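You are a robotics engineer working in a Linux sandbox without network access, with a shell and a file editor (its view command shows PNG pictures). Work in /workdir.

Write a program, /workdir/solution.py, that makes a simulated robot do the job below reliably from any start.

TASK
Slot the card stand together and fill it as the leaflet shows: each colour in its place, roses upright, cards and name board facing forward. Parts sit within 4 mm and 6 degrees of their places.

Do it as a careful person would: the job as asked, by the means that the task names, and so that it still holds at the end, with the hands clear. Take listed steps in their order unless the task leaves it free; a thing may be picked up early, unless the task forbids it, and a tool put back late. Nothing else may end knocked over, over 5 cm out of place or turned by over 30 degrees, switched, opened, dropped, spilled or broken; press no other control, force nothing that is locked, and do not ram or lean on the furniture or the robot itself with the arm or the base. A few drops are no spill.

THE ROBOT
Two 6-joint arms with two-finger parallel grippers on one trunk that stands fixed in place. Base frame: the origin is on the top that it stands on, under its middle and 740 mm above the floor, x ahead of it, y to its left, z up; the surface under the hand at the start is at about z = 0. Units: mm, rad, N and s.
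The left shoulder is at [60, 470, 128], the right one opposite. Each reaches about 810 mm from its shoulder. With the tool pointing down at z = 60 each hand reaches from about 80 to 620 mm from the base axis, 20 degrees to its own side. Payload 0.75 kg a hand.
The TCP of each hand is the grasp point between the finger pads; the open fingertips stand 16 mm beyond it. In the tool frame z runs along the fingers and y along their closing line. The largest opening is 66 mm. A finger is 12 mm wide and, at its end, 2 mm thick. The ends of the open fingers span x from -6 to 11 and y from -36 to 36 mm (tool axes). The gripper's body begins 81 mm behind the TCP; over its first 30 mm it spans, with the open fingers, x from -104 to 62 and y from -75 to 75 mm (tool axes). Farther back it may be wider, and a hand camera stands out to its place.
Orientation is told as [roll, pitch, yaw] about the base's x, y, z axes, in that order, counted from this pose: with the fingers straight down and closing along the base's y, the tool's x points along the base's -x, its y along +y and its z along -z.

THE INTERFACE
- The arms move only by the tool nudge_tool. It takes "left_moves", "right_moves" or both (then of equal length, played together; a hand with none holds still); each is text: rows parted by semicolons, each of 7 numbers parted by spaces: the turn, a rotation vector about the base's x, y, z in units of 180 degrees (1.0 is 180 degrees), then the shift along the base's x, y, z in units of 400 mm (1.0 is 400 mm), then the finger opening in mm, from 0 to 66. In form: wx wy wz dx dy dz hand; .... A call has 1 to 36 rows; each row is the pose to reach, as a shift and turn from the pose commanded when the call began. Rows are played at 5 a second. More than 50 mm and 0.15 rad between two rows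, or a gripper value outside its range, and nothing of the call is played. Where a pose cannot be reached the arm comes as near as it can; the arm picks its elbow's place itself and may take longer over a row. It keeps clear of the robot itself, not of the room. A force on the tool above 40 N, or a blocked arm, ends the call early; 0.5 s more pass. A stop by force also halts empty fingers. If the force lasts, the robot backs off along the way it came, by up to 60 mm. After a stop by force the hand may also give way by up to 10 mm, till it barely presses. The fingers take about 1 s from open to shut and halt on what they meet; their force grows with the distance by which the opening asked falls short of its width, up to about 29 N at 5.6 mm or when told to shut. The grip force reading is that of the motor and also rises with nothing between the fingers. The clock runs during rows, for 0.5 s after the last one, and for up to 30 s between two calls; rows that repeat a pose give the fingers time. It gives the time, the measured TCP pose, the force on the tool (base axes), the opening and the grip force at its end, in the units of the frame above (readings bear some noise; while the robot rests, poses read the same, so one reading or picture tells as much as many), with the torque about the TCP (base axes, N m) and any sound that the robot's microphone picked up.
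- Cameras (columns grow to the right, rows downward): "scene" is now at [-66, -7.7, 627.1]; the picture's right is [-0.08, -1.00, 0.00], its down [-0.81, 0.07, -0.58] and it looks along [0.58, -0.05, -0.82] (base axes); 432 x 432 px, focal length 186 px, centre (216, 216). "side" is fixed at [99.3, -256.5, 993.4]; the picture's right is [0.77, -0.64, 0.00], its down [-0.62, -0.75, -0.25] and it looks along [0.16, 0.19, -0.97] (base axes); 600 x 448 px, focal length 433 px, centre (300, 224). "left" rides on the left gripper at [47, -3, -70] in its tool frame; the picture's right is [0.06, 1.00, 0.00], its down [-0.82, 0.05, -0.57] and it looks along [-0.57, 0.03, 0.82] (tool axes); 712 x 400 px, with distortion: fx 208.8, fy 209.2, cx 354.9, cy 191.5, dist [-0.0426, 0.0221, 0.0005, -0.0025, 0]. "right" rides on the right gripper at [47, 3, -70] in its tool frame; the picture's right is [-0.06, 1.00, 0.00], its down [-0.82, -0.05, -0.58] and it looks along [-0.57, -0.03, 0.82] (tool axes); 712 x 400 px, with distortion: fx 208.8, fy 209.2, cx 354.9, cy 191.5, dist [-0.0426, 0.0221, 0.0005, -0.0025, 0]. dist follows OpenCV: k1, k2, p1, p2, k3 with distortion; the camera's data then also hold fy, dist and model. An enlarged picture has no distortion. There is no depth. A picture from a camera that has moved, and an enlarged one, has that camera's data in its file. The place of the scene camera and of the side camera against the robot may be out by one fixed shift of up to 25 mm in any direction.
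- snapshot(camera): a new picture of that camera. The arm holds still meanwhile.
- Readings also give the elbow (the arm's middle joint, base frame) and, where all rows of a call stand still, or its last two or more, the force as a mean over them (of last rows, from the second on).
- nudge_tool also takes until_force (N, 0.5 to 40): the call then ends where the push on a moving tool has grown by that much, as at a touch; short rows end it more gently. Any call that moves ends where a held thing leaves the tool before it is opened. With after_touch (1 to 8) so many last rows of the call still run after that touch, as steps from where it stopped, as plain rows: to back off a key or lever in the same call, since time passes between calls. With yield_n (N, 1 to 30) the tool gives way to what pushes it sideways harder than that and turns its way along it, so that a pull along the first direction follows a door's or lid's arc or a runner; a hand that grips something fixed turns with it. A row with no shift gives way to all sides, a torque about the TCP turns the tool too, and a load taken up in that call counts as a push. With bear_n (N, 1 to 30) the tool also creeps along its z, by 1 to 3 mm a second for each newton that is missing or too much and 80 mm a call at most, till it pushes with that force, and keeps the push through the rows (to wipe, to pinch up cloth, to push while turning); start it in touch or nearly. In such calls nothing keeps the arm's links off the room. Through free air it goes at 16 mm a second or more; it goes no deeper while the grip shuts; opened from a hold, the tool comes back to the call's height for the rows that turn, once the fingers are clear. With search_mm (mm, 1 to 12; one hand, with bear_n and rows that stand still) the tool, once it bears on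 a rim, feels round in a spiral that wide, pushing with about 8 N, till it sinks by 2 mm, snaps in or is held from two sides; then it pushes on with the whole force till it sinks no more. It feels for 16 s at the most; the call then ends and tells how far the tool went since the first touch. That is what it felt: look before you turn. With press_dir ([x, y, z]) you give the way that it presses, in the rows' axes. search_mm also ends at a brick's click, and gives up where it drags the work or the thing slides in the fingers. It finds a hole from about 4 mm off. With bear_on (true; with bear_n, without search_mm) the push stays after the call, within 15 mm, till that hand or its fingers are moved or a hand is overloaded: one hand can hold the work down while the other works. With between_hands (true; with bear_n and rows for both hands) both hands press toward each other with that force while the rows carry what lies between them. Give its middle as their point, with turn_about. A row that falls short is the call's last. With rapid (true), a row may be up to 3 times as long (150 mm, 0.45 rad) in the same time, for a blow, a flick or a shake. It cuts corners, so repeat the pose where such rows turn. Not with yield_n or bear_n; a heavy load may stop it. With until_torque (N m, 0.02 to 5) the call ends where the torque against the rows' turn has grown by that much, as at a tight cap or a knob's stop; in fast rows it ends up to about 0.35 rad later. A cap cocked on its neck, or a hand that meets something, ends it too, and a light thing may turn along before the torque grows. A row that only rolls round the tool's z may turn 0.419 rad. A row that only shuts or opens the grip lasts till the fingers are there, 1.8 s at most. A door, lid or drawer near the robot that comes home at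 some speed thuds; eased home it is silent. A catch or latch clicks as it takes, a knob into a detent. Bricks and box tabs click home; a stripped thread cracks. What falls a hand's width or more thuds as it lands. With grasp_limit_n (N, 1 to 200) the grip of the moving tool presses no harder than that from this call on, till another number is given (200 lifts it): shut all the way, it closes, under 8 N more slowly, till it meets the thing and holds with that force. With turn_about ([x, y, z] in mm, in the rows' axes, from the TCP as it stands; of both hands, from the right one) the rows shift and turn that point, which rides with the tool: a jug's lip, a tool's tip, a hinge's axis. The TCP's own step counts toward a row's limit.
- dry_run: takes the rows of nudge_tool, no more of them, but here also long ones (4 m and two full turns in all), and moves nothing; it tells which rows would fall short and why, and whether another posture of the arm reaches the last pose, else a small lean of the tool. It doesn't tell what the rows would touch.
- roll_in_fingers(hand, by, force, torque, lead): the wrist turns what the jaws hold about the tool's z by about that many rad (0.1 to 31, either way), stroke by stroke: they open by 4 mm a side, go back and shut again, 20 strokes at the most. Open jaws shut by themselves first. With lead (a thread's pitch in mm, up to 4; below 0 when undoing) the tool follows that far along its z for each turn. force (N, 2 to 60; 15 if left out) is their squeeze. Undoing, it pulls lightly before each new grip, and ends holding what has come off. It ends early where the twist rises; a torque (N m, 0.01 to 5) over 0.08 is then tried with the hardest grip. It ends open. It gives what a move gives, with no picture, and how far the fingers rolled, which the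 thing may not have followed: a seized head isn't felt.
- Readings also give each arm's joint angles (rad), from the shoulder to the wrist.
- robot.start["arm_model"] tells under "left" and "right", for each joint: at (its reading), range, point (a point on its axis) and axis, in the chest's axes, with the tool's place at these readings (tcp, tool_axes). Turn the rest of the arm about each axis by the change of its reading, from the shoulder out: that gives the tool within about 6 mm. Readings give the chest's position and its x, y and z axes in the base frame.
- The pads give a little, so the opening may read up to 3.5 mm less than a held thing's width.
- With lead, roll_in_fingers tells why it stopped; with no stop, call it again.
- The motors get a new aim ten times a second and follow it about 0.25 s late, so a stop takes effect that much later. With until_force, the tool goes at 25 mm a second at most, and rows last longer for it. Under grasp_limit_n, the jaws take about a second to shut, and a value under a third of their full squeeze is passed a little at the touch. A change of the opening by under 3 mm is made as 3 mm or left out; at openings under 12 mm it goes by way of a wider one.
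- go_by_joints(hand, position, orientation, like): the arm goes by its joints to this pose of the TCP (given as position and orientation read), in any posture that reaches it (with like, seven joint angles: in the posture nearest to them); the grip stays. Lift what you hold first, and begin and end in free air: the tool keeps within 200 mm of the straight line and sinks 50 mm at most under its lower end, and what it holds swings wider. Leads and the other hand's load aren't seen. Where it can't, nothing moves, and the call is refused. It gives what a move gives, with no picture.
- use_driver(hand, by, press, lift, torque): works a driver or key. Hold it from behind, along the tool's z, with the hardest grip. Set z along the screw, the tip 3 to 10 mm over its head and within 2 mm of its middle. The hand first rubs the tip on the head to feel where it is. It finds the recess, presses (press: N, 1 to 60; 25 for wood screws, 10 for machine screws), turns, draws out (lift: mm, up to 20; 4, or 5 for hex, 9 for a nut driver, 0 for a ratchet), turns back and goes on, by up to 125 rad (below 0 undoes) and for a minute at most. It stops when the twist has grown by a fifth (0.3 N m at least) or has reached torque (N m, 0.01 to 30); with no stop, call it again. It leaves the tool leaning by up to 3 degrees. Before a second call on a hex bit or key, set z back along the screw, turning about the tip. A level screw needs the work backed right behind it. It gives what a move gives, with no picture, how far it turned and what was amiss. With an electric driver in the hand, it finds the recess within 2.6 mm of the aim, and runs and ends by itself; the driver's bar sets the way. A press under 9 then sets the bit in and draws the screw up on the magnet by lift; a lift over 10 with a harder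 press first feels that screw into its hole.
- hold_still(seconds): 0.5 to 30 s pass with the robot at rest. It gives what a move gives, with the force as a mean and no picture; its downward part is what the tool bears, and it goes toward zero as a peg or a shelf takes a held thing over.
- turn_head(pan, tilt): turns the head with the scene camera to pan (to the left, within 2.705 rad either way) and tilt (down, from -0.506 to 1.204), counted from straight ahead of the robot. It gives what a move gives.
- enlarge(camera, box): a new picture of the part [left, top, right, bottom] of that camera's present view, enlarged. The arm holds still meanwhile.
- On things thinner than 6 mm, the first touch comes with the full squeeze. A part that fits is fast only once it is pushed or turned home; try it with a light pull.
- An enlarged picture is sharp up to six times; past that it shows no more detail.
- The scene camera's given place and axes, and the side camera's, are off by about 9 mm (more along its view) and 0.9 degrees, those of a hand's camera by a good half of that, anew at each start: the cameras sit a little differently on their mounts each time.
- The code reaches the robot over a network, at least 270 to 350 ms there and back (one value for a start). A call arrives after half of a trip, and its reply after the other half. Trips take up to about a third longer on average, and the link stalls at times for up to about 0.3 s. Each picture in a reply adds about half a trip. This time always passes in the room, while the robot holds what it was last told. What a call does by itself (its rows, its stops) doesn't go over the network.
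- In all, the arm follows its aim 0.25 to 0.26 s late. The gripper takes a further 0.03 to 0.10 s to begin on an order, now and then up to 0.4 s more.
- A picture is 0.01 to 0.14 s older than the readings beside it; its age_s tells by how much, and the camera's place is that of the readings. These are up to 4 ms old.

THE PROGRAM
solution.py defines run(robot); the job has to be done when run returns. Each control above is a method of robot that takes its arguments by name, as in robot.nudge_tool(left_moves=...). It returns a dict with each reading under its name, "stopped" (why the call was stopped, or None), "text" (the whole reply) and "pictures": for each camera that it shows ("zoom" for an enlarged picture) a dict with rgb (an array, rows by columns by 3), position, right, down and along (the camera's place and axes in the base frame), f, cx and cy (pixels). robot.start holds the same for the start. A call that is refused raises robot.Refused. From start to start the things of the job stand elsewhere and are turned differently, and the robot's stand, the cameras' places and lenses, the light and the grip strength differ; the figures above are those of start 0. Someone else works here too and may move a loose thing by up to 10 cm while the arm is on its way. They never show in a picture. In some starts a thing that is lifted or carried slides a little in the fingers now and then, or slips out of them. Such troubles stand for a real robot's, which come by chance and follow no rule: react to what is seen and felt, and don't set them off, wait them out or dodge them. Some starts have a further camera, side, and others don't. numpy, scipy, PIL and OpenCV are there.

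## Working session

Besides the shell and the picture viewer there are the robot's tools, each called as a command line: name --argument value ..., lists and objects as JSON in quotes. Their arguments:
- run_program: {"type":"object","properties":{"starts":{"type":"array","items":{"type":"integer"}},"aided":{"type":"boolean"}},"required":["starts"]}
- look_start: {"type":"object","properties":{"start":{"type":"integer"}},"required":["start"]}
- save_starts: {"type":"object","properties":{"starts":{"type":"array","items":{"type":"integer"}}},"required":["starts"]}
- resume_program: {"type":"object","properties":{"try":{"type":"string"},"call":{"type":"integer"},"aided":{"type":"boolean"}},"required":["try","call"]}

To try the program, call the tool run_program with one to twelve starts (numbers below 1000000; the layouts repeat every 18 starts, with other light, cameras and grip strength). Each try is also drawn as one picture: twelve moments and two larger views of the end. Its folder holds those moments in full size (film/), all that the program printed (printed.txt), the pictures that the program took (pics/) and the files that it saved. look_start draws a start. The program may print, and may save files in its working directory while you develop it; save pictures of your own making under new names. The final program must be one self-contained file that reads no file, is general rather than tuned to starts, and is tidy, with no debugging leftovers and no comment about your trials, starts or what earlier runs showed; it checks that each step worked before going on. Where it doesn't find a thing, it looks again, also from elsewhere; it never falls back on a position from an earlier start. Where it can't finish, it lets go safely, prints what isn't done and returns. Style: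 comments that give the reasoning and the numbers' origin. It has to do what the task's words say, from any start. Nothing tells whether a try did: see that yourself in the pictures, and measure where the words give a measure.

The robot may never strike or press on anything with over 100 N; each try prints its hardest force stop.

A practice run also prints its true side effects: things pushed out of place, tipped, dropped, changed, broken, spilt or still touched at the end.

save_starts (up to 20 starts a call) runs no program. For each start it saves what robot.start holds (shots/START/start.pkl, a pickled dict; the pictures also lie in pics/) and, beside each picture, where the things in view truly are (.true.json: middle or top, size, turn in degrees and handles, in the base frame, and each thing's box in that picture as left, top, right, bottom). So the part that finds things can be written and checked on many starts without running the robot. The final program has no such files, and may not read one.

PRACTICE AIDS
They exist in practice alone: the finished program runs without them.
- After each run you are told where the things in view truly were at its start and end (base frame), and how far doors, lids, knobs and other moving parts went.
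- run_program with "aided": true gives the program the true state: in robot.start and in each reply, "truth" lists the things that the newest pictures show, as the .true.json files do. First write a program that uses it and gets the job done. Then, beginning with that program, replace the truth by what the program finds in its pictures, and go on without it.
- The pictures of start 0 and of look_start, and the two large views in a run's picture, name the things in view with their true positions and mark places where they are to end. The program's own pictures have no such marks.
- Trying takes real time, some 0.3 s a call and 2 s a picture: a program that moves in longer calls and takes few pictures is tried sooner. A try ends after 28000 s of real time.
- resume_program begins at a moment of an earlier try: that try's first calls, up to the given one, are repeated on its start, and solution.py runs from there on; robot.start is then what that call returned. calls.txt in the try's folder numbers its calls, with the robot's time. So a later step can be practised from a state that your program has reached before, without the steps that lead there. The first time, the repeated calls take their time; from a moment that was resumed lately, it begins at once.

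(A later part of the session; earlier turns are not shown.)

```bash
cd /workdir && cat dev/p4_arm.py dev/h_dev.py dev/x7.py dev/mk.sh dev/run.sh
```

```text
# ----------------------------------------------------------------------------
# Arms. Link lengths are those of robot.start["arm_model"]. The readings are off by
# fixed errors (of the arm's mount and of each joint's zero), which the fit learns.
# ----------------------------------------------------------------------------

SHOULDER = np.array([60.0, 470, 128])
# For each joint: the step to it from the one before, and its axis.
JOINTS = [((0, 0, 0), 2), ((0, 0, 0), 1), ((60, 0, 300), 1), ((0, 0, 0), 2), ((0, 0, 300), 1), ((0, 0, 0), 2)]
UPPER, LOWER, WRIST = np.hypot(60, 300), 300.0, 200.0
ZERO_DOUBT = (1.6, 0.6, 0.6, 3.5, 2.0, 2.2)     # degrees; the wrist is off by most
# Within the joints' ranges, and clear of a straight elbow or wrist.
JOINT_LOW = np.array([-2.6, -1.2, 0.48, -1.9, 0.3, -2.9])
JOINT_HIGH = np.array([2.6, 1.12, 2.75, 1.9, 2.12, 2.9])
DOWN = np.diag([-1.0, 1, -1])       # the tool's axes at roll = pitch = yaw = 0
UP = np.array([0.0, 0, 1])


def link_poses(angles):
    """Each joint's pose against the one before; angles may be a stack of postures."""
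    angles = np.asarray(angles, float)
    links = np.zeros(angles.shape + (4, 4)) + np.eye(4)
    for joint, (step, axis) in enumerate(JOINTS):
        i, j = (axis + 1) % 3, (axis + 2) % 3
        link = links[..., joint, :, :]
        link[..., i, i] = link[..., j, j] = np.cos(angles[..., joint])
        link[..., j, i] = np.sin(angles[..., joint])
        link[..., i, j] = -link[..., j, i]
        link[..., :3, 3] = step
    return links


def chain_poses(mount, angles):
    """Poses of the six links and of the tool."""
    links = np.moveaxis(link_poses(angles), -3, 0)
    return list(itertools.accumulate([mount, *links, pose((0, 0, WRIST))], np.matmul))[1:]


def joint_angles(mount, tools):
    """The elbow-up posture for each tool pose; out of reach, the elbow comes out straight."""
    local = inv(mount) @ tools
    wrist = local[..., :3, 3] - WRIST * local[..., :3, 2]
    far = np.linalg.norm(wrist, axis=-1)
    lean = np.arctan2(np.hypot(wrist[..., 0], wrist[..., 1]), wrist[..., 2])
    at_shoulder, at_wrist = (np.arccos(np.clip((a * a + far ** 2 - b * b) / (2 * a * far), -1, 1))
                             for a, b in ((UPPER, LOWER), (LOWER, UPPER)))
    angles = np.zeros(far.shape + (6,))
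    angles[..., 0] = np.arctan2(wrist[..., 1], wrist[..., 0])
    angles[..., 1] = lean - at_shoulder - np.arctan2(60, 300)
    angles[..., 2] = lean + at_wrist - angles[..., 1]
    rest = np.swapaxes(chain_poses(np.eye(4), angles)[2][..., :3, :3], -1, -2) @ local[..., :3, :3]
    angles[..., 3] = np.arctan2(rest[..., 1, 2], rest[..., 0, 2])
    angles[..., 4] = np.arccos(np.clip(rest[..., 2, 2], -1, 1))
    angles[..., 5] = np.arctan2(rest[..., 2, 1], -rest[..., 2, 0])
    return angles


def slack(angles):
    """How far (rad) a posture is inside the limits."""
    return np.minimum(angles - JOINT_LOW, JOINT_HIGH - angles).min(-1)


def shifted(p, shift):
    return pose(shift) @ p


def camera_pose(picture):
    axes = Rotation.from_matrix(np.c_[picture["right"], picture["down"], picture["along"]]).as_matrix()
    return pose(picture["position"], axes)


class Stopped(Exception):
    """A move was cut short by a force on the tool."""


class Arm:
    def __init__(self, model, name, start):
        self.model, self.name = model, name
        self.side = 1 if name == "left" else -1
        self.shoulder = pose(SHOULDER * [1, self.side, 1])
        self.mount = parent = model.add(Frame("mount", None, self.shoulder), spread(2.5, (0.4, 0.4, 0.8)))
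        self.links, self.zeros = [], []
        for (_, axis), doubt in zip(JOINTS, ZERO_DOUBT):
            self.links.append(model.add(Frame("link", parent, np.eye(4))))
            parent = model.add(Frame("zero", self.links[-1], np.eye(4)), spread(0, doubt), free=[3 + axis])
            self.zeros.append(parent)
        flange = model.add(Frame("flange", parent, pose((0, 0, WRIST))))
        self.hand = model.add(Frame("hand", flange, np.eye(4)), self.WOBBLE)
        self.aim = self.tool_reading(start)
        self.lens = inv(self.aim) @ camera_pose(start["pictures"][name])
        self.camera = model.add(Frame(name, self.hand, self.lens), spread(4, 0.5))
        self.fingers = [model.add(Frame("finger", self.hand, np.eye(4), FINGERS[side])) for side in (1, -1)]
        for finger, side in zip(self.fingers, (1, -1)):
            model.add(Frame("root", finger, np.eye(4), FINGER_ROOTS[side]))
        for parent, shape in ((self.hand, PALM), (self.zeros[3], FOREARM), (self.zeros[1], UPPER_ARM)):
            model.add(Frame("arm", parent, np.eye(4), shape))
        self.angles = joint_angles(self.shoulder, self.aim)
        # The rows count from the commanded pose, which no reading tells: it is kept here.
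        self.aim[:3, :3] = DOWN
        # By how much the command has to exceed the pose wanted: shift and turn, in axes
        # that go outward from the shoulder, round it, and up.
        self.lead = np.array([0, 0, 0, 0, -0.015, 0])
        self.opening = WIDEST
        self.held = None
        self.read(start)

    WOBBLE = spread(0.35, 0.08)     # what the fixed errors leave unexplained

    def tool_reading(self, reply):
        axes = Rotation.from_euler("xyz", reply[self.name + "_orientation"]).as_matrix()
        return pose(reply[self.name + "_position"], axes @ DOWN)

    def set_tool(self, reading):
        before = chain_poses(self.shoulder, self.angles)[-1]
        moved = np.linalg.norm(twist(inv(before) @ reading) * [1, 1, 1, 200, 200, 200])
        self.model.fade(self.hand, np.exp(-(moved + 1) / 150), self.WOBBLE)
        self.angles = joint_angles(self.shoulder, reading)
        for link, local in zip(self.links, link_poses(self.angles)):
            link.local = local

    def read(self, reply):
        self.set_tool(self.tool_reading(reply))
        self.width = reply[self.name + "_width"]
        self.force = np.array(reply[self.name + "_force"], float)
        for finger, side in zip(self.fingers, (1, -1)):
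            finger.local = pose((0, side * self.width / 2, 0))

    @property
    def zero_errors(self):
        return np.array([turn_vector(zero.local)[axis] for zero, (_, axis) in zip(self.zeros, JOINTS)])

    def posture(self, tools):
        """The joint readings at which the tool truly has these poses."""
        return joint_angles(self.mount.world, tools @ inv(self.hand.local)) - self.zero_errors

    def chain(self, angles):
        """Where the links and the tool truly are at these joint readings."""
        poses = chain_poses(self.mount.world, angles + self.zero_errors)
        return poses[:-1] + [poses[-1] @ self.hand.local]

    def command(self, angles, extra=0):
        reading = chain_poses(self.shoulder, angles)[-1]
        heading = turn(UP * angles[0])
        lead = self.lead + extra
        return pose(reading[:3, 3] + heading @ lead[:3], turn(heading @ lead[3:]) @ reading[:3, :3])

    def rows(self, aims):
        """The text for nudge_tool that leads through these commanded poses."""
        steps = [np.r_[turn_vector(aim[:3, :3] @ self.aim[:3, :3].T) / np.pi, (aim - self.aim)[:3, 3] / 400]
                 for aim in aims]
        return ";".join(" ".join(f"{value:.6f}" for value in step) + f" {self.opening:.1f}" for step in steps)

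    def miss(self, goal, point):
        """How far the tool is short of a goal: shift of a point (tool axes) and turn,
        in the axes of the lead."""
        tool = self.hand.world
        heading = turn(-UP * self.angles[0])
        return np.r_[heading @ (apply(goal, point) - apply(tool, point)),
                     heading @ turn_vector(goal[:3, :3] @ tool[:3, :3].T)]


def spaced(first, last, step, turn_step):
    """Poses from after the first to the last, in even steps of at most this size."""
    way = twist(inv(first) @ last)
    count = int(np.ceil(max(np.linalg.norm(way[:3]) / step, np.linalg.norm(way[3:]) / turn_step, 1e-6)))
    return [between(first, last, (k + 1) / count) for k in range(count)]


class Cell:
    """The robot with its cameras, and the model that is kept in step with it."""

    def __init__(self, robot):
        self.robot, self.model = robot, Model()
        start = robot.start
        self.left, self.right = self.arms = [Arm(self.model, name, start) for name in ("left", "right")]
        self.scene = self.model.add(Frame("scene", None, camera_pose(start["pictures"]["scene"])), spread(13, 0.8))
        self.lenses = {name: View(picture, None) for name, picture in start["pictures"].items()}

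    def other(self, arm):
        return self.arms[arm is self.left]

    def play(self, arm, aims, **options):
        """Send commanded poses, with rows put in between where they are far apart."""
        aims = [step for before, aim in zip([arm.aim] + aims, aims) for step in spaced(before, aim, 45, 0.14)]
        # 20 rows turn by less than half a turn, so the rotation vectors never wrap.
        for first in range(0, len(aims), 20):
            batch = aims[first:first + 20]
            reply = self.robot.nudge_tool(**{arm.name + "_moves": arm.rows(batch)}, **options)
            arm.aim = batch[-1]
            for each in self.arms:
                each.read(reply)
            if reply["stopped"]:
                arm.aim = arm.command(arm.angles)
                raise Stopped(reply["stopped"])

    def line(self, arm, goal, step=25, **options):
        """Move the tool straight to a true pose."""
        self.play(arm, [arm.command(angles) for angles in arm.posture(np.array(spaced(arm.hand.world, goal, step, 0.1)))],
                  **options)

    def grip(self, arm, opening, **options):
        arm.opening = opening
        self.play(arm, [arm.aim] * 2, **options)

    def dip(self, arm, goal, back, miss=np.zeros(6)):
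        """Draw back by a vector, then come in to a goal. Always coming in the same way
        leaves the friction of the upright joints in the same state. The waist and the
        wrist's roll do not move with that, and stick within 1.4 mm and 0.25 degrees of
        their command: to make up for a miss, they are sent that much too far for a moment."""
        kick = np.sign(miss) * np.array([0, 1.4 * (abs(miss[1]) > 0.15), 0, 0.004 * (abs(miss[3]) > 0.005),
                                         0, 0.004 * (abs(miss[5]) > 0.003)])
        far = np.linalg.norm(back)
        rests = np.r_[np.arange(far, 6, -5), 4, 2, 0]
        way = [shifted(goal, back * rest / far) for rest in rests]
        postures = arm.posture(np.array(way))
        out = arm.posture(np.array(spaced(arm.hand.world, way[0], 12, 0.1)))
        self.play(arm, [arm.command(angles) for angles in out[:-1]] + [arm.command(postures[0], kick)] * 2
                  + [arm.command(angles) for angles in postures])

    def learn(self, arm, miss, point, gain=1.0):
        """Add a miss at a point of the tool to the lead, which counts at the TCP."""
        lever = turn(-UP * arm.angles[0]) @ arm.hand.world[:3, :3] @ point
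        arm.lead = arm.lead + gain * np.r_[miss[:3] - np.cross(miss[3:], lever), miss[3:]]

    def picture(self, camera, points=None, least=1.0):
        """An enlarged picture that shows these points, or else the whole view."""
        lens = self.lenses[camera.name]
        low, high = np.zeros(2), lens.size.astype(float)
        if points is not None:
            local = apply(inv(camera.world), points)
            pixels = np.clip(lens.project(local[local[:, 2] > 15]), 0, lens.size)
            if not len(pixels):
                return None
            # Enlarging gains nothing past six times.
            size = lens.size * np.clip((np.ptp(pixels, axis=0) / lens.size).max() * 1.05, 1 / 6, 1 / least)
            low = np.clip((pixels.min(0) + pixels.max(0) - size) / 2, 0, lens.size - size)
            high = low + size
        reply = self.robot.enlarge(camera=camera.name, box=[int(round(edge)) for edge in (*low, *high)])
        picture = reply["pictures"]["zoom"]
        for arm in self.arms:
            if camera is arm.camera:
                # The arm creeps between readings; the picture tells where it was by then.
                arm.set_tool(camera_pose(picture) @ inv(arm.lens))
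        return View(picture, camera)

# ---- dev helpers
import pickle,time,os,sys
np.set_printoptions(suppress=True,linewidth=200,precision=2)
LOG=open('log.txt','w')
def say(*a): print(*a,file=LOG,flush=True)
def tw(p): t=twist(p);return np.r_[t[:3],t[3:]/DEG].round(2)
def dg(t): return np.r_[t[:3],t[3:]/DEG].round(2)
COUNT=[0]
def draw(model,view,bodies,tag=''):
    im=view.rgb[...,::-1].copy();im=(255*(im/255.)**.8).astype('u1')
    s=model.samples(view,bodies,spacing=6,most=24)
    if len(s):
        p,q=edge_candidates(view,s,5);o,m=nearest(p,q,np.zeros(len(s)),1.0)
        for u,k in zip(s.pixel,m): cv2.circle(im,tuple((u*8).round().astype(int)),7,(0,255,0) if k>.2 else (0,0,255),-1,cv2.LINE_AA,3)
    os.makedirs('fit',exist_ok=True);COUNT[0]+=1;cv2.imwrite('fit/%03d_%s.jpg'%(COUNT[0],tag),im,[cv2.IMWRITE_JPEG_QUALITY,88]);return COUNT[0]
def scene_from_truth(m,truth):
    fl=spread([1,1,0],[0,0,.7]);B={};th={}
    for t in truth: th.setdefault(t['name'],[]).append(t)
    F=lambda t,z=0:flat(t['centre'][0],t['centre'][1],t['yaw']*DEG,z)
    def add(n,par,loc,sh,col,sg): B[n]=m.add(Frame(n,par,loc,sh,col),sg);return B[n]
    add('base',None,F(th['card stand base'][0]),BASE,DARK_WOOD,fl)
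    ps=th['stepped side panel'];c=np.mean([p['centre'] for p in ps],0)
    pb=add('pb',None,flat(c[0],c[1],ps[0]['yaw']*DEG),PANEL_BLOCK,DARK_WOOD,fl)
    for k,x in enumerate((22,-22)): add('panel%d'%k,pb,pose((x,0,5)),PANEL,PALE_WOOD,spread([.4,1,0],[0,.3,.3]))
    for k,t in enumerate(th['card ledge']): add('ledge%d'%k,None,F(t),LEDGE,PALE_WOOD,fl)
    c=np.mean([th['name board'][0]['centre'],th['back rail'][0]['centre']],0)
    bb=add('bb',None,flat(c[0],c[1],th['name board'][0]['yaw']*DEG),BOARD_BLOCK,DARK_WOOD,fl)
    add('board',bb,pose((0,-21,5)),BOARD,TEAL,spread([1,.4,0],[.5,0,.3]))
    add('rail',bb,pose((0,21,5)),RAIL,PALE_WOOD,spread([1,.4,0],[.5,0,.3]))
    cb=add('cb',None,F(th['wide slotted block'][0]),CARD_BLOCK,DARK_WOOD,fl)
    for (x,y),c in zip([(x,y) for y in(-60,0,60) for x in(-54,54)],['purple','blue','red','pink','yellow','green']):
        add(c,cb,pose((x,y,5)),CARD,CARD_COLOURS[c],spread([1,.5,0],[3,0,.3]))
    return B
def tool(p,yaw=0,pitch=0,roll=0): return pose(p,Rotation.from_euler('xyz',[roll,pitch,yaw],degrees=True).as_matrix()@DOWN)
def viewpose(target,yaw,elev,dist,off=10):
    M=tool([0,0,0],yaw,-(elev-off));R=M[:3,:3];d=R@np.array([-np.sin(off*DEG),0,np.cos(off*DEG)])
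    M[:3,3]=np.array(target)-d*dist-R@np.array([47,0,-70]);return M
def jmove(c,arm,goal):
    a,b=arm.angles,arm.posture(goal);n=int(np.ceil(abs(b-a).max()/.08))+1
    if slack(b)<-.05: say('LIMIT',b)
    c.play(arm,[arm.command(a+(b-a)*(1-np.cos(np.pi*(k+1)/n))/2) for k in range(n)])
def look(c,shots,bodies,tag='',groups=None):
    vs=[v for v in(c.picture(*s) for s in shots) if v];t=time.process_time();q=c.model.fit(vs,bodies,groups)
    ids=[draw(c.model,v,bodies,tag) for v in vs]
    say('look',tag,ids,'%.1fs'%(time.process_time()-t),' '.join('%s %.2f/%d'%(b.name,*k) for b,k in q.items() if k[1]>15));return q
def grasp_pose(place,along,flip,tilt):
    # tool pose in the part's frame: tip middle at place; along: unit vector of the plate's length
    x=np.array(along,float)*flip;z=-UP;y=np.cross(z,x)
    R=np.c_[x,y,z];R=turn(np.cross(UP,along)*tilt)@R   # tilt>0: wrist toward +along
    return pose(place,R)@pose((-TIP_X,0,-TIP_Z))
def run(robot):
    c=Cell(robot);m=c.model;B=scene_from_truth(m,robot.start['truth']);A=list(B.values());L,R=c.arms
    jmove(c,L,tool([300,500,330]));jmove(c,R,tool([300,-500,330]))
    pts=lambda *bs:np.vstack([apply(b.world,b.shape.corners) for b in bs])
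    look(c,[(c.scene,pts(B['base'],B['cb'],B['panel0'])),(c.scene,pts(B['base'],B['rail'],B['ledge0'],B['ledge1']))],A,'scene')
    base=B['base']
    if base.local[1,1]>0: m.reset(base,None,base.local@flat(0,0,np.pi),spread([1,1,0],[0,0,.5]))
    b=base.world[:3,3]
    for arm in c.arms:
        s=arm.side
        for tg,yaw,el,d in(([280,s*230,20],-40*s,15,330),(b,-70*s,40,300)):
            jmove(c,arm,viewpose(tg,yaw,el,d));look(c,[(arm.camera,)],A+arm.fingers,'cal',[arm.fingers,A])
        look(c,[(arm.camera,apply(arm.hand.world,[[0,45,16],[0,-45,16]])),(arm.camera,pts(base))],A+arm.fingers,'cal',[arm.fingers,A])
        say(arm.name,arm.zero_errors/DEG,tw(inv(arm.shoulder)@arm.mount.local),tw(arm.camera.local@inv(arm.lens)))
        jmove(c,arm,viewpose(b,-75*s,50,430))
    for name,slot in(('panel0',1),('panel1',-1)):
        P=B[name];G=grasp_pose([0,24,58],[0,1,0],-1,-25*DEG)
        L.opening=26;jmove(c,L,viewpose(P.world[:3,3]+[0,0,60],-35,45,260));look(c,[(L.camera,),(L.camera,pts(P))],A,'pre')
        g=P.world@G;back=-g[:3,2]*75;jmove(c,L,shifted(g,back+[0,0,15]));look(c,[(L.camera,)],A,'pre')
        miss=np.zeros(6);tip=np.array([TIP_X,0,TIP_Z]);c.line(L,shifted(g,back*.15),10)
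        for k in range(4):
            g=P.world@G;c.dip(L,g,back*.16,miss);miss=L.miss(g,tip);say('grasp miss',dg(miss),L.force)
            if np.linalg.norm(miss[:3])<1.2 and abs(miss[3:]).max()<.008: break
            c.learn(L,miss,tip)
        look(c,[(L.camera,)],A,'at');say('part in hand before',tw(inv(G)@inv(P.world)@L.hand.world))
        c.grip(L,0);c.grip(L,0);say('width',L.width,L.force)
        m.reset(P,L.hand,inv(L.hand.world)@P.world,spread(1,1));c.line(L,shifted(L.hand.world,[0,0,30]),5);say('width',L.width,L.force)
        look(c,[(L.camera,),(c.scene,pts(P))],A,'held');say('in hand',tw(P.local@G),dg(m.doubt(P,L.hand)))
        h=L.hand.world;c.line(L,shifted(h,[-70,25,80]),15)
        tgt=lambda dz:base.world@pose((70*slot,0,BASE_TOP+dz))
        pre=tgt(110)@inv(P.local);jmove(c,L,shifted(pre,[0,40,0]));c.line(L,tgt(12)@inv(P.local),15)
        def see(tag):
            f=apply(tgt(0),box(-25,25,-80,80,-10,50))
            look(c,[(L.camera,),(R.camera,pts(P,base)),(c.scene,f)],A,tag)
            say('  in hand',tw(P.local@G),'rel',tw(inv(tgt(0))@P.world),'doubt',dg(m.doubt(P,base)),'base',tw(base.world))
        see('hover');miss=np.zeros(6)
        for k in range(5):
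            g=tgt(4)@inv(P.local);pt=P.local[:3,3];c.dip(L,g,UP*12,miss);miss=L.miss(g,pt);say('hover miss',dg(miss),L.force)
            if k==1: see('hover');miss=L.miss(tgt(4)@inv(P.local),pt)
            c.learn(L,miss,pt,.7)
        for k in range(8):
            g=tgt(-5)@inv(P.local);pt=P.local[:3,3];c.dip(L,g,UP*14,miss);miss=L.miss(g,pt);say('try miss',dg(miss),L.force,L.width)
            see('try')
            if (inv(tgt(0))@P.world)[2,3]<-2.5: break
            miss[2:5]=0;c.learn(L,miss,pt,.6)
        c.line(L,tgt(-15)@inv(P.local),3);say(L.force);see('down')
        c.grip(L,20);m.reset(P,base,pose((70*slot,0,5)),spread([.4,1,.5],[.3,1,.3]));c.line(L,shifted(L.hand.world,-L.hand.world[:3,2]*75+[0,0,20]),10)
        look(c,[(L.camera,),(R.camera,pts(P,base)),(c.scene,pts(P,base))],A,'done');say('placed',tw(P.local))
        c.line(L,shifted(L.hand.world,[0,120,40]))
#!/bin/bash
cd /workdir; cat dev/p[0-9]_*.py dev/h_dev.py "$@" > solution.py; python3 -m py_compile solution.py
#!/bin/bash
# usage: dev/run.sh script.py args  -> runs script with all parts prepended
cd /workdir; s=$1; shift
cat dev/p[0-9]_*.py dev/dbg.py $s > /tmp/_t_$$.py; OMP_NUM_THREADS=1 OPENBLAS_NUM_THREADS=1 python3 /tmp/_t_$$.py "$@"; rm /tmp/_t_$$.py
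```

```bash
cd /workdir; cat dev/p1_geom.py dev/p2_parts.py dev/dbg.py; cat /tmp/pre.py; cat dump.py mont.py dev/rect.py dev/plot.py
```

```text
import itertools

import cv2
import numpy as np
from scipy.spatial.transform import Rotation

cv2.setNumThreads(1)
DEG = np.pi / 180


# ----------------------------------------------------------------------------
# Poses (4 x 4 matrices, mm)
# ----------------------------------------------------------------------------

def turn(vector):
    return cv2.Rodrigues(np.asarray(vector, float))[0]


def turn_vector(matrix):
    return Rotation.from_matrix(matrix[:3, :3]).as_rotvec()


def pose(place=(0, 0, 0), rotation=(0, 0, 0)):
    """The pose with this place and rotation (a matrix or a rotation vector)."""
    out = np.eye(4)
    out[:3, :3] = rotation if np.ndim(rotation) == 2 else turn(rotation)
    out[:3, 3] = place
    return out


def flat(x, y, yaw, z=0.0):
    return pose((x, y, z), (0, 0, yaw))


def inv(p):
    return pose(-p[:3, :3].T @ p[:3, 3], p[:3, :3].T)


def apply(p, points):
    return np.asarray(points, float) @ p[:3, :3].T + p[:3, 3]


def twist(p):
    return np.r_[p[:3, 3], turn_vector(p)]


def adjoint(p):
    """Carries a small shift and turn from a pose's own axes into those it is given in."""
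    out = np.zeros((6, 6))
    x, y, z = p[:3, 3]
    out[:3, :3] = out[3:, 3:] = p[:3, :3]
    out[:3, 3:] = np.array([[0, -z, y], [z, 0, -x], [-y, x, 0]]) @ p[:3, :3]
    return out


def yaw_of(p):
    return np.arctan2(p[1, 0], p[0, 0])


def unit(v):
    return v / np.maximum(np.linalg.norm(v, axis=-1, keepdims=True), 1e-9)


def between(a, b, share):
    """The pose that lies this share of the way from a to b."""
    step = turn_vector(b[:3, :3] @ a[:3, :3].T)
    return pose(a[:3, 3] + share * (b[:3, 3] - a[:3, 3]), turn(share * step) @ a[:3, :3])


# ----------------------------------------------------------------------------
# Shapes: unions of convex six-sided pieces
# ----------------------------------------------------------------------------

CORNER_BITS = np.array(list(itertools.product((0, 1), repeat=3)))
PIECE_EDGES = [(a, a | bit) for a in range(8) for bit in (1, 2, 4) if not a & bit]


def taper(low, high, z0, z1):
    """A piece with the section low = (x0, x1, y0, y1) at z0 and high at z1."""
    return np.array([[(low, high)[k][i], (low, high)[k][2 + j], (z0, z1)[k]]
                     for i, j, k in CORNER_BITS], float)


def box(x0, x1, y0, y1, z0, z1):
    return taper((x0, x1, y0, y1), (x0, x1, y0, y1), z0, z1)


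def planes_of(piece):
    """Outward normals and offsets of the six sides."""
    planes = []
    for axis, end in itertools.product(range(3), (0, 1)):
        side = piece[CORNER_BITS[:, axis] == end]
        normal = unit(np.cross(side[3] - side[0], side[2] - side[1]))
        normal *= np.sign(normal @ (side.mean(0) - piece.mean(0)))
        planes.append([*normal, normal @ side.mean(0)])
    return np.array(planes)


def carve(block, cuts):
    """The boxes that are left of a block when the cuts are taken out of it."""
    left = [tuple(block)]
    for cut in cuts:
        rests = []
        for rest in left:
            rest = list(rest)
            if any(cut[i] >= rest[i + 1] or cut[i + 1] <= rest[i] for i in (0, 2, 4)):
                rests.append(rest)
                continue
            for i in (4, 2, 0):
                if cut[i] > rest[i]:
                    rests.append(rest[:i + 1] + [cut[i]] + rest[i + 2:])
                    rest[i] = cut[i]
                if cut[i + 1] < rest[i + 1]:
                    rests.append(rest[:i] + [cut[i + 1]] + rest[i + 1:])
                    rest[i + 1] = cut[i + 1]
        left = rests
    return [box(*rest) for rest in left]


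class Shape:
    def __init__(self, pieces, hollows=(), outline=True):
        self.pieces = np.array(pieces)
        self.planes = np.array([planes_of(piece) for piece in pieces])
        self.low = self.pieces.min((0, 1))
        self.high = self.pieces.max((0, 1))
        self.corners = box(*np.c_[self.low, self.high].ravel())
        self.hull = planes_of(self.corners)[None]
        self.hollows = np.reshape(hollows, (-1, 3, 2))
        self.edges = self.find_edges() if outline else np.zeros((0, 2, 3))

    def distance(self, points):
        """How far points lie outside (never too much), below 0 inside."""
        heights = points @ self.planes[..., :3].reshape(-1, 3).T - self.planes[..., 3].ravel()
        return heights.reshape(len(points), -1, 6).max(2).min(1)

    def find_edges(self):
        """The creases of the union: stretches of the pieces' edges round which
        the solid fills neither half of a small ring nor all of it."""
        ring = (np.arange(16) + 0.5) * np.pi / 8
        lines = {}
        for piece in self.pieces:
            for a, b in piece[PIECE_EDGES]:
                along = unit(b - a)
                across = unit(np.cross(along, np.eye(3)[np.argmin(abs(along))]))
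                circle = 0.1 * (np.outer(np.cos(ring), across) + np.outer(np.sin(ring), np.cross(along, across)))
                foot = a - (a @ along) * along
                marks = np.unique(np.clip(self.pieces.reshape(-1, 3) @ along, a @ along, b @ along).round(2))
                for start, end in zip(marks, marks[1:]):
                    filled = (self.distance(foot + (start + end) / 2 * along + circle) < 1e-6).sum()
                    if filled not in (8, 16):
                        lines.setdefault(tuple(np.r_[foot, along].round(3) + 0.0), []).append([start, end])
        edges = []
        for line, spans in lines.items():
            joined = []
            for start, end in sorted(spans):
                if joined and start <= joined[-1][1] + 0.01:
                    joined[-1][1] = max(end, joined[-1][1])
                else:
                    joined.append([start, end])
            edges += [line[:3] + np.outer(span, line[3:]) for span in joined if span[1] - span[0] > 2]
        return np.array(edges)

    def cast(self, origin, rays):
        """Where rays from one origin first meet the shape: their length factors
        (inf for a miss) and the normals there."""
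        reach = np.full(len(rays), np.inf)
        normals = np.zeros((len(rays), 3))
        within = ((origin >= self.low) & (origin <= self.high)).all()
        near = np.flatnonzero(np.isfinite(enter(self.hull, origin, rays)[0][:, 0]) | within)
        if len(near):
            lengths, sides = enter(self.planes, origin, rays[near])
            first = lengths.argmin(1)
            rows = np.arange(len(near))
            reach[near] = lengths[rows, first]
            normals[near] = self.planes[first, sides[rows, first], :3]
        return reach, normals


def enter(planes, origin, rays):
    """For each ray and convex piece: where it goes in, and through which side."""
    slopes = (rays @ planes[..., :3].reshape(-1, 3).T).reshape(len(rays), -1, 6)
    slopes[slopes == 0] = 1e-12
    crossings = (planes[..., 3] - planes[..., :3] @ origin) / slopes
    inward = np.where(slopes < 0, crossings, -np.inf)
    first = inward.max(2)
    last = np.where(slopes > 0, crossings, np.inf).min(2)
    return np.where((first <= last) & (first > 0), first, np.inf), inward.argmax(2)


def slotted(width, depth, height, slots=(), notches=()):
    """A block on its bottom centre. Slots (x, y, length, width, depth) are cut
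    from above, notches (x, width, depth) from below and right across."""
    cuts = [(x - a / 2, x + a / 2, y - b / 2, y + b / 2, height - d, height + 1) for x, y, a, b, d in slots]
    under = [(x - a / 2, x + a / 2, -depth, depth, -1, d) for x, a, d in notches]
    return Shape(carve((-width / 2, width / 2, -depth / 2, depth / 2, 0, height), cuts + under), cuts)


# ----------------------------------------------------------------------------
# The kit. Sizes are measured from close-up pictures of the parts. Every part has
# its origin at its bottom centre and the stand's axes: x to the right as seen
# from the front, y from the front to the back, z up.
# ----------------------------------------------------------------------------

PANEL_X = 70.0      # the panels, and all notches that take them, are at +-70
JOINT = 6.8         # width of a slot or notch for a 6 mm board
CARD_X = 50.2       # middles of the two card slots of a ledge
CARD_DEPTH = 18.0
BASE_TOP = 19.0
PANEL_FOOT = 6.0    # floor of the base's slots


def stepped_panel():
    """The side panel as columns (front, back, height); posts have a 1 mm bevel."""
    seats = [(-62.4, -55.6, 20), (-49.6, -22.8, 24), (-17.0, 9.8, 54), (15.6, 42.4, 84), (51.0, 57.8, 102)]
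    posts = [(-70, -62.4, 32), (-55.6, -49.6, 32), (-22.8, -17.0, 62), (9.8, 15.6, 92),
             (42.4, 51.0, 118), (57.8, 70, 118)]
    pieces = [box(-3, 3, a, b, 0, top) for a, b, top in seats]
    for a, b, top in posts:
        pieces.append(box(-3, 3, a, b, 0, top - 1))
        pieces.append(taper((-3, 3, a, b), (-2, 2, a + 1, b - 1), top - 1, top))
    return Shape(pieces)


def notches(depth):
    return [(x, JOINT, depth) for x in (-PANEL_X, PANEL_X)]


BASE = slotted(224, 162, BASE_TOP, [(x, 0, JOINT, 142, BASE_TOP - PANEL_FOOT) for x in (-PANEL_X, PANEL_X)])
PANEL = stepped_panel()
RAIL = slotted(208, 6, 40, notches=notches(14))
BOARD = slotted(208, 6, 32, notches=notches(6))
LEDGE = slotted(208, 26, 30, [(x, 0, 92.4, 4.4, CARD_DEPTH) for x in (-CARD_X, CARD_X)], notches(7))
CARD = slotted(90, 3, 90)

# The three blocks in which the parts stand ready.
PANEL_BLOCK = slotted(72, 160, 16, [(x, 0, 7.5, 144, 11) for x in (-22, 22)])
BOARD_BLOCK = slotted(110, 68, 13, [(0, y, 112, 7.5, 8) for y in (-21, 21)])
CARD_BLOCK = slotted(212, 148, 20, [(x, y, 94, 4.4, 15) for x in (-54, 54) for y in (-60, 0, 60)])

# Colours (RGB) of faces that look up, in a picture in which the table has TABLE.
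TABLE = np.array([125.0, 150, 175])
PALE_WOOD, DARK_WOOD, TEAL, BLACK = (205, 175, 125), (180, 130, 75), (45, 125, 118), (30, 31, 34)
CARD_COLOURS = {"purple": (135, 90, 175), "red": (175, 45, 50), "blue": (70, 125, 195),
                "green": (75, 150, 80), "pink": (215, 125, 155), "yellow": (210, 175, 45)}

# A finger in tool axes, its inner face at y = 0: a wedge whose 10 x 1.6 mm end lies
# 16 mm beyond the TCP. Slopes are from the outlines in the hand cameras' pictures.
TIP_X, TIP_Z = 3.6, 16.0
WIDEST = 66.0


def finger_section(up):
    return -1.4 - 0.37 * up, 8.6 + 0.19 * up, 0.1 * up, 1.6 + 0.47 * up


FINGER_WEDGE = taper(finger_section(48), finger_section(0), TIP_Z - 48, TIP_Z)
FINGER_ROOT = [taper((-28, 28, 6.5, 27), finger_section(48), -48, TIP_Z - 48), box(-26, 28, 6.5, 27, -81, -48)]
FINGERS = {side: Shape([FINGER_WEDGE * [1, side, 1]]) for side in (1, -1)}
FINGER_ROOTS = {side: Shape([piece * [1, side, 1] for piece in FINGER_ROOT], outline=False) for side in (1, -1)}
# Behind the fingers: their rail, the camera housings on either side, and the wrist.
PALM = Shape([box(-38, 32, -75, 75, -122, -81), box(-120, -38, -26, 26, -140, -81),
              box(32, 62, -20, 20, -122, -81), box(-45, 40, -38, 38, -225, -122)], outline=False)
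FOREARM = Shape([box(-30, 30, -32, 32, -35, 320)], outline=False)
UPPER_ARM = Shape([box(-25, 40, -42, 42, 0, 320)], outline=False)
import pickle,sys,time,json,glob,os
def draw(model,view,bodies,scale=1.0):
    im=cv2.resize(view.rgb[...,::-1],None,fx=scale,fy=scale,interpolation=cv2.INTER_CUBIC);im=(255*(im/255.)**.8).astype('u1')
    s=model.samples(view,bodies,spacing=5,most=30)
    if len(s):
        p,q=edge_candidates(view,s,5);o,m=nearest(p,q,np.zeros(len(s)),1.0)
        for u,k in zip(s.pixel,m): cv2.circle(im,tuple((((u+.5)*scale-.5)*8).round().astype(int)),8,(0,255,0) if k>.2 else (0,0,255),-1,cv2.LINE_AA,3)
    return im
def tile(ims,cols,out):
    h=max(i.shape[0] for i in ims);w=max(i.shape[1] for i in ims);rows=-(-len(ims)//cols);W=np.zeros((rows*h,cols*w,3),'u1')
    for k,i in enumerate(ims): W[k//cols*h:k//cols*h+i.shape[0],k%cols*w:k%cols*w+i.shape[1]]=i
    cv2.imwrite(out,W)
def campose(p):
    u,_,vt=np.linalg.svd(np.c_[p['right'],p['down'],p['along']]);return pose(p['position'],u@vt)
def tw(p): t=twist(p);return np.r_[t[:3],t[3:]/DEG].round(2)
np.set_printoptions(suppress=True,linewidth=200,precision=2)
import pickle,numpy as np,os,json,glob
os.chdir('/tmp');exec(open('/workdir/solution.py').read())
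def load(k):
    s=pickle.load(open('/workdir/shots/%d/start.pkl'%k,'rb'));th={}
    for f in glob.glob('/workdir/shots/%d/pics/*.true.json'%k):
        j=json.load(open(f));j=j if isinstance(j,list) else j['things']
        for t in j: th[t['name'],tuple(t['centre'])]=t
    s['truth']=list(th.values());return s
import json,glob,sys
for s in range(18):
    things={}
    for c in ['scene','side','left','right']:
        try: d=json.load(open(f'shots/{s}/pics/000_{c}.true.json'))
        except: continue
        for t in d['things']:
            things[(t['name'],tuple(t['centre']))]=t
    print('== start',s)
    for k in sorted(things):
        t=things[k]; print('  ',t['name'],t['centre'],t['size'],t['yaw'],t['tilt'],{a:b for a,b in t.items() if a not in('name','centre','size','yaw','tilt','box','foot_top_z')} or '')
import sys
from PIL import Image, ImageDraw
def mont(files,out,cols=3,scale=1.0,label=True):
    ims=[Image.open(f).convert('RGB') for f in files]
    ims=[i.resize((int(i.width*scale),int(i.height*scale)),Image.LANCZOS) for i in ims]
    w=max(i.width for i in ims);h=max(i.height for i in ims)
    rows=(len(ims)+cols-1)//cols
    W=Image.new('RGB',(w*cols,h*rows))
    d=ImageDraw.Draw(W)
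    for k,i in enumerate(ims):
        W.paste(i,((k%cols)*w,(k//cols)*h))
        if label: d.text(((k%cols)*w+3,(k//cols)*h+3),files[k].split('/')[-1],fill=(255,255,0))
    W.save(out)
if __name__=='__main__':
    mont(sys.argv[4:],sys.argv[1],int(sys.argv[2]),float(sys.argv[3]))
import numpy as np,cv2,json,sys
from scipy.optimize import least_squares
from scipy.spatial.transform import Rotation as Rot
P='runs/004_start0/pics/'
def load(n):
    return cv2.imread(P+n+'_zoom.png'),json.load(open(P+n+'_zoom.json'))
def pnp(n,X,uv,k):
    im,c=load(n);uv=np.array(uv,float)-[(k%2)*890,(k//2)*500];uv=np.array([712,400])-uv/1.25
    K=np.array([[c['f'],0,c['cx']],[0,c['f'],c['cy']],[0,0,1]])
    ok,r,t=cv2.solvePnP(np.array(X,float),uv,K,None,flags=cv2.SOLVEPNP_SQPNP)
    r,t=cv2.solvePnPRefineLM(np.array(X,float),uv,K,None,r,t)
    print(n,np.abs(cv2.projectPoints(np.array(X,float),r,t,K,None)[0][:,0]-uv).max())
    return im,K,r,t
def rect(v,o,a,b,ra,rb,s=10):
    im,K,r,t=v
    A,B=np.meshgrid(np.arange(ra[0]*s,ra[1]*s)/s,np.arange(rb[1]*s,rb[0]*s,-1)/s)
    X=np.array(o)+A[...,None]*np.array(a)+B[...,None]*np.array(b)
    Y=X@cv2.Rodrigues(r)[0].T+t.ravel();u=(Y@K.T);u=(u[...,:2]/u[...,2:]-.5).astype('f4')
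    O=cv2.remap(im,u[...,0],u[...,1],cv2.INTER_CUBIC);O=np.clip(O*1.4,0,255).astype('u1');G=O.copy()
    for x in range(int(np.ceil(ra[0]/10)*10),ra[1],10):
        cv2.line(G,(int((x-ra[0])*s),0),(int((x-ra[0])*s),9999),(0,0,255));cv2.putText(O,str(x),(int((x-ra[0])*s)+2,12),0,.45,(0,255,255))
    for y in range(int(np.ceil(rb[0]/10)*10),rb[1],10):
        cv2.line(G,(0,int((rb[1]-y)*s)),(9999,int((rb[1]-y)*s)),(0,0,255));cv2.putText(O,str(y),(2,int((rb[1]-y)*s)-2),0,.45,(0,255,255))
    return cv2.addWeighted(O,.7,G,.3,0)
if __name__=='__main__':
    v=pnp('016',[(-80,-36,11),(80,-36,11),(-80,-36,-5),(80,-36,-5),(70,-25,11),(70,-25,117),(-70,-25,11)],[(178,449),(635,398),(181,485),(635,447),(600,388),(601,112),(214,417)],0)
    cv2.imwrite('pics/a.png',rect(v,(0,-25,0),(1,0,0),(0,0,1),(-75,75),(5,123)))
    v=pnp('042',[(-104,-13,30),(104,-13,30),(-104,-13,0),(104,-13,0),(-104,13,30),(104,13,30)],[(87,805),(797,701),(105,904),(798,789),(126,757),(748,668)],2)
    a=rect(v,(0,-13,0),(1,0,0),(0,0,1),(-108,108),(-4,34),8)
    v=pnp('046',[(-104,-13,30),(104,-13,0),(-104,-13,0),(-104,13,30),(104,13,30)],[(986,852),(1755,756),(1038,893),(1015,749),(1739,623)],3)
    b=rect(v,(0,0,30),(1,0,0),(0,1,0),(-108,108),(-16,16),8)
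    v=pnp('056',[(-104,-3,32),(104,-3,32),(-104,-3,0),(104,-3,0),(-104,3,32),(-104,39,40),(-104,39,0),(104,39,0)],[(103,1299),(834,1168),(140,1376),(826,1247),(110,1281),(150,1173),(184,1261),(742,1158)],4)
    c=rect(v,(0,-3,0),(1,0,0),(0,0,1),(-108,108),(-4,35),8)
    d=rect(v,(0,39,0),(1,0,0),(0,0,1),(-108,108),(-4,44),8)
    cv2.imwrite('pics/b.png',np.vstack([a,b,c,d]))
import numpy as np,cv2
def plot(series,out,W=1500,H=200,labels=None):
    ims=[]
    for k,ss in enumerate(series):
        im=np.full((H,W,3),255,'u1');lo=min(np.min(s) for s in ss);hi=max(np.max(s) for s in ss)+1e-9
        for s,c in zip(ss,[(200,0,0),(0,0,220),(0,150,0),(0,0,0),(150,0,150)]):
            P=np.c_[40+np.arange(len(s))*(W-50)/max(len(s)-1,1),H-8-(np.array(s)-lo)/(hi-lo)*(H-16)].astype('i4');cv2.polylines(im,[P],False,c,1,cv2.LINE_AA)
            for p in P: cv2.circle(im,tuple(map(int,p)),2,c,-1)
        cv2.putText(im,'%.1f'%hi,(0,12),0,.4,(0,0,0));cv2.putText(im,'%.1f'%lo,(0,H-4),0,.4,(0,0,0));cv2.putText(im,labels[k] if labels else str(k),(0,H//2),0,.5,(0,0,0));im[-1]=0;ims.append(im)
    cv2.imwrite(out,np.vstack(ims))
```

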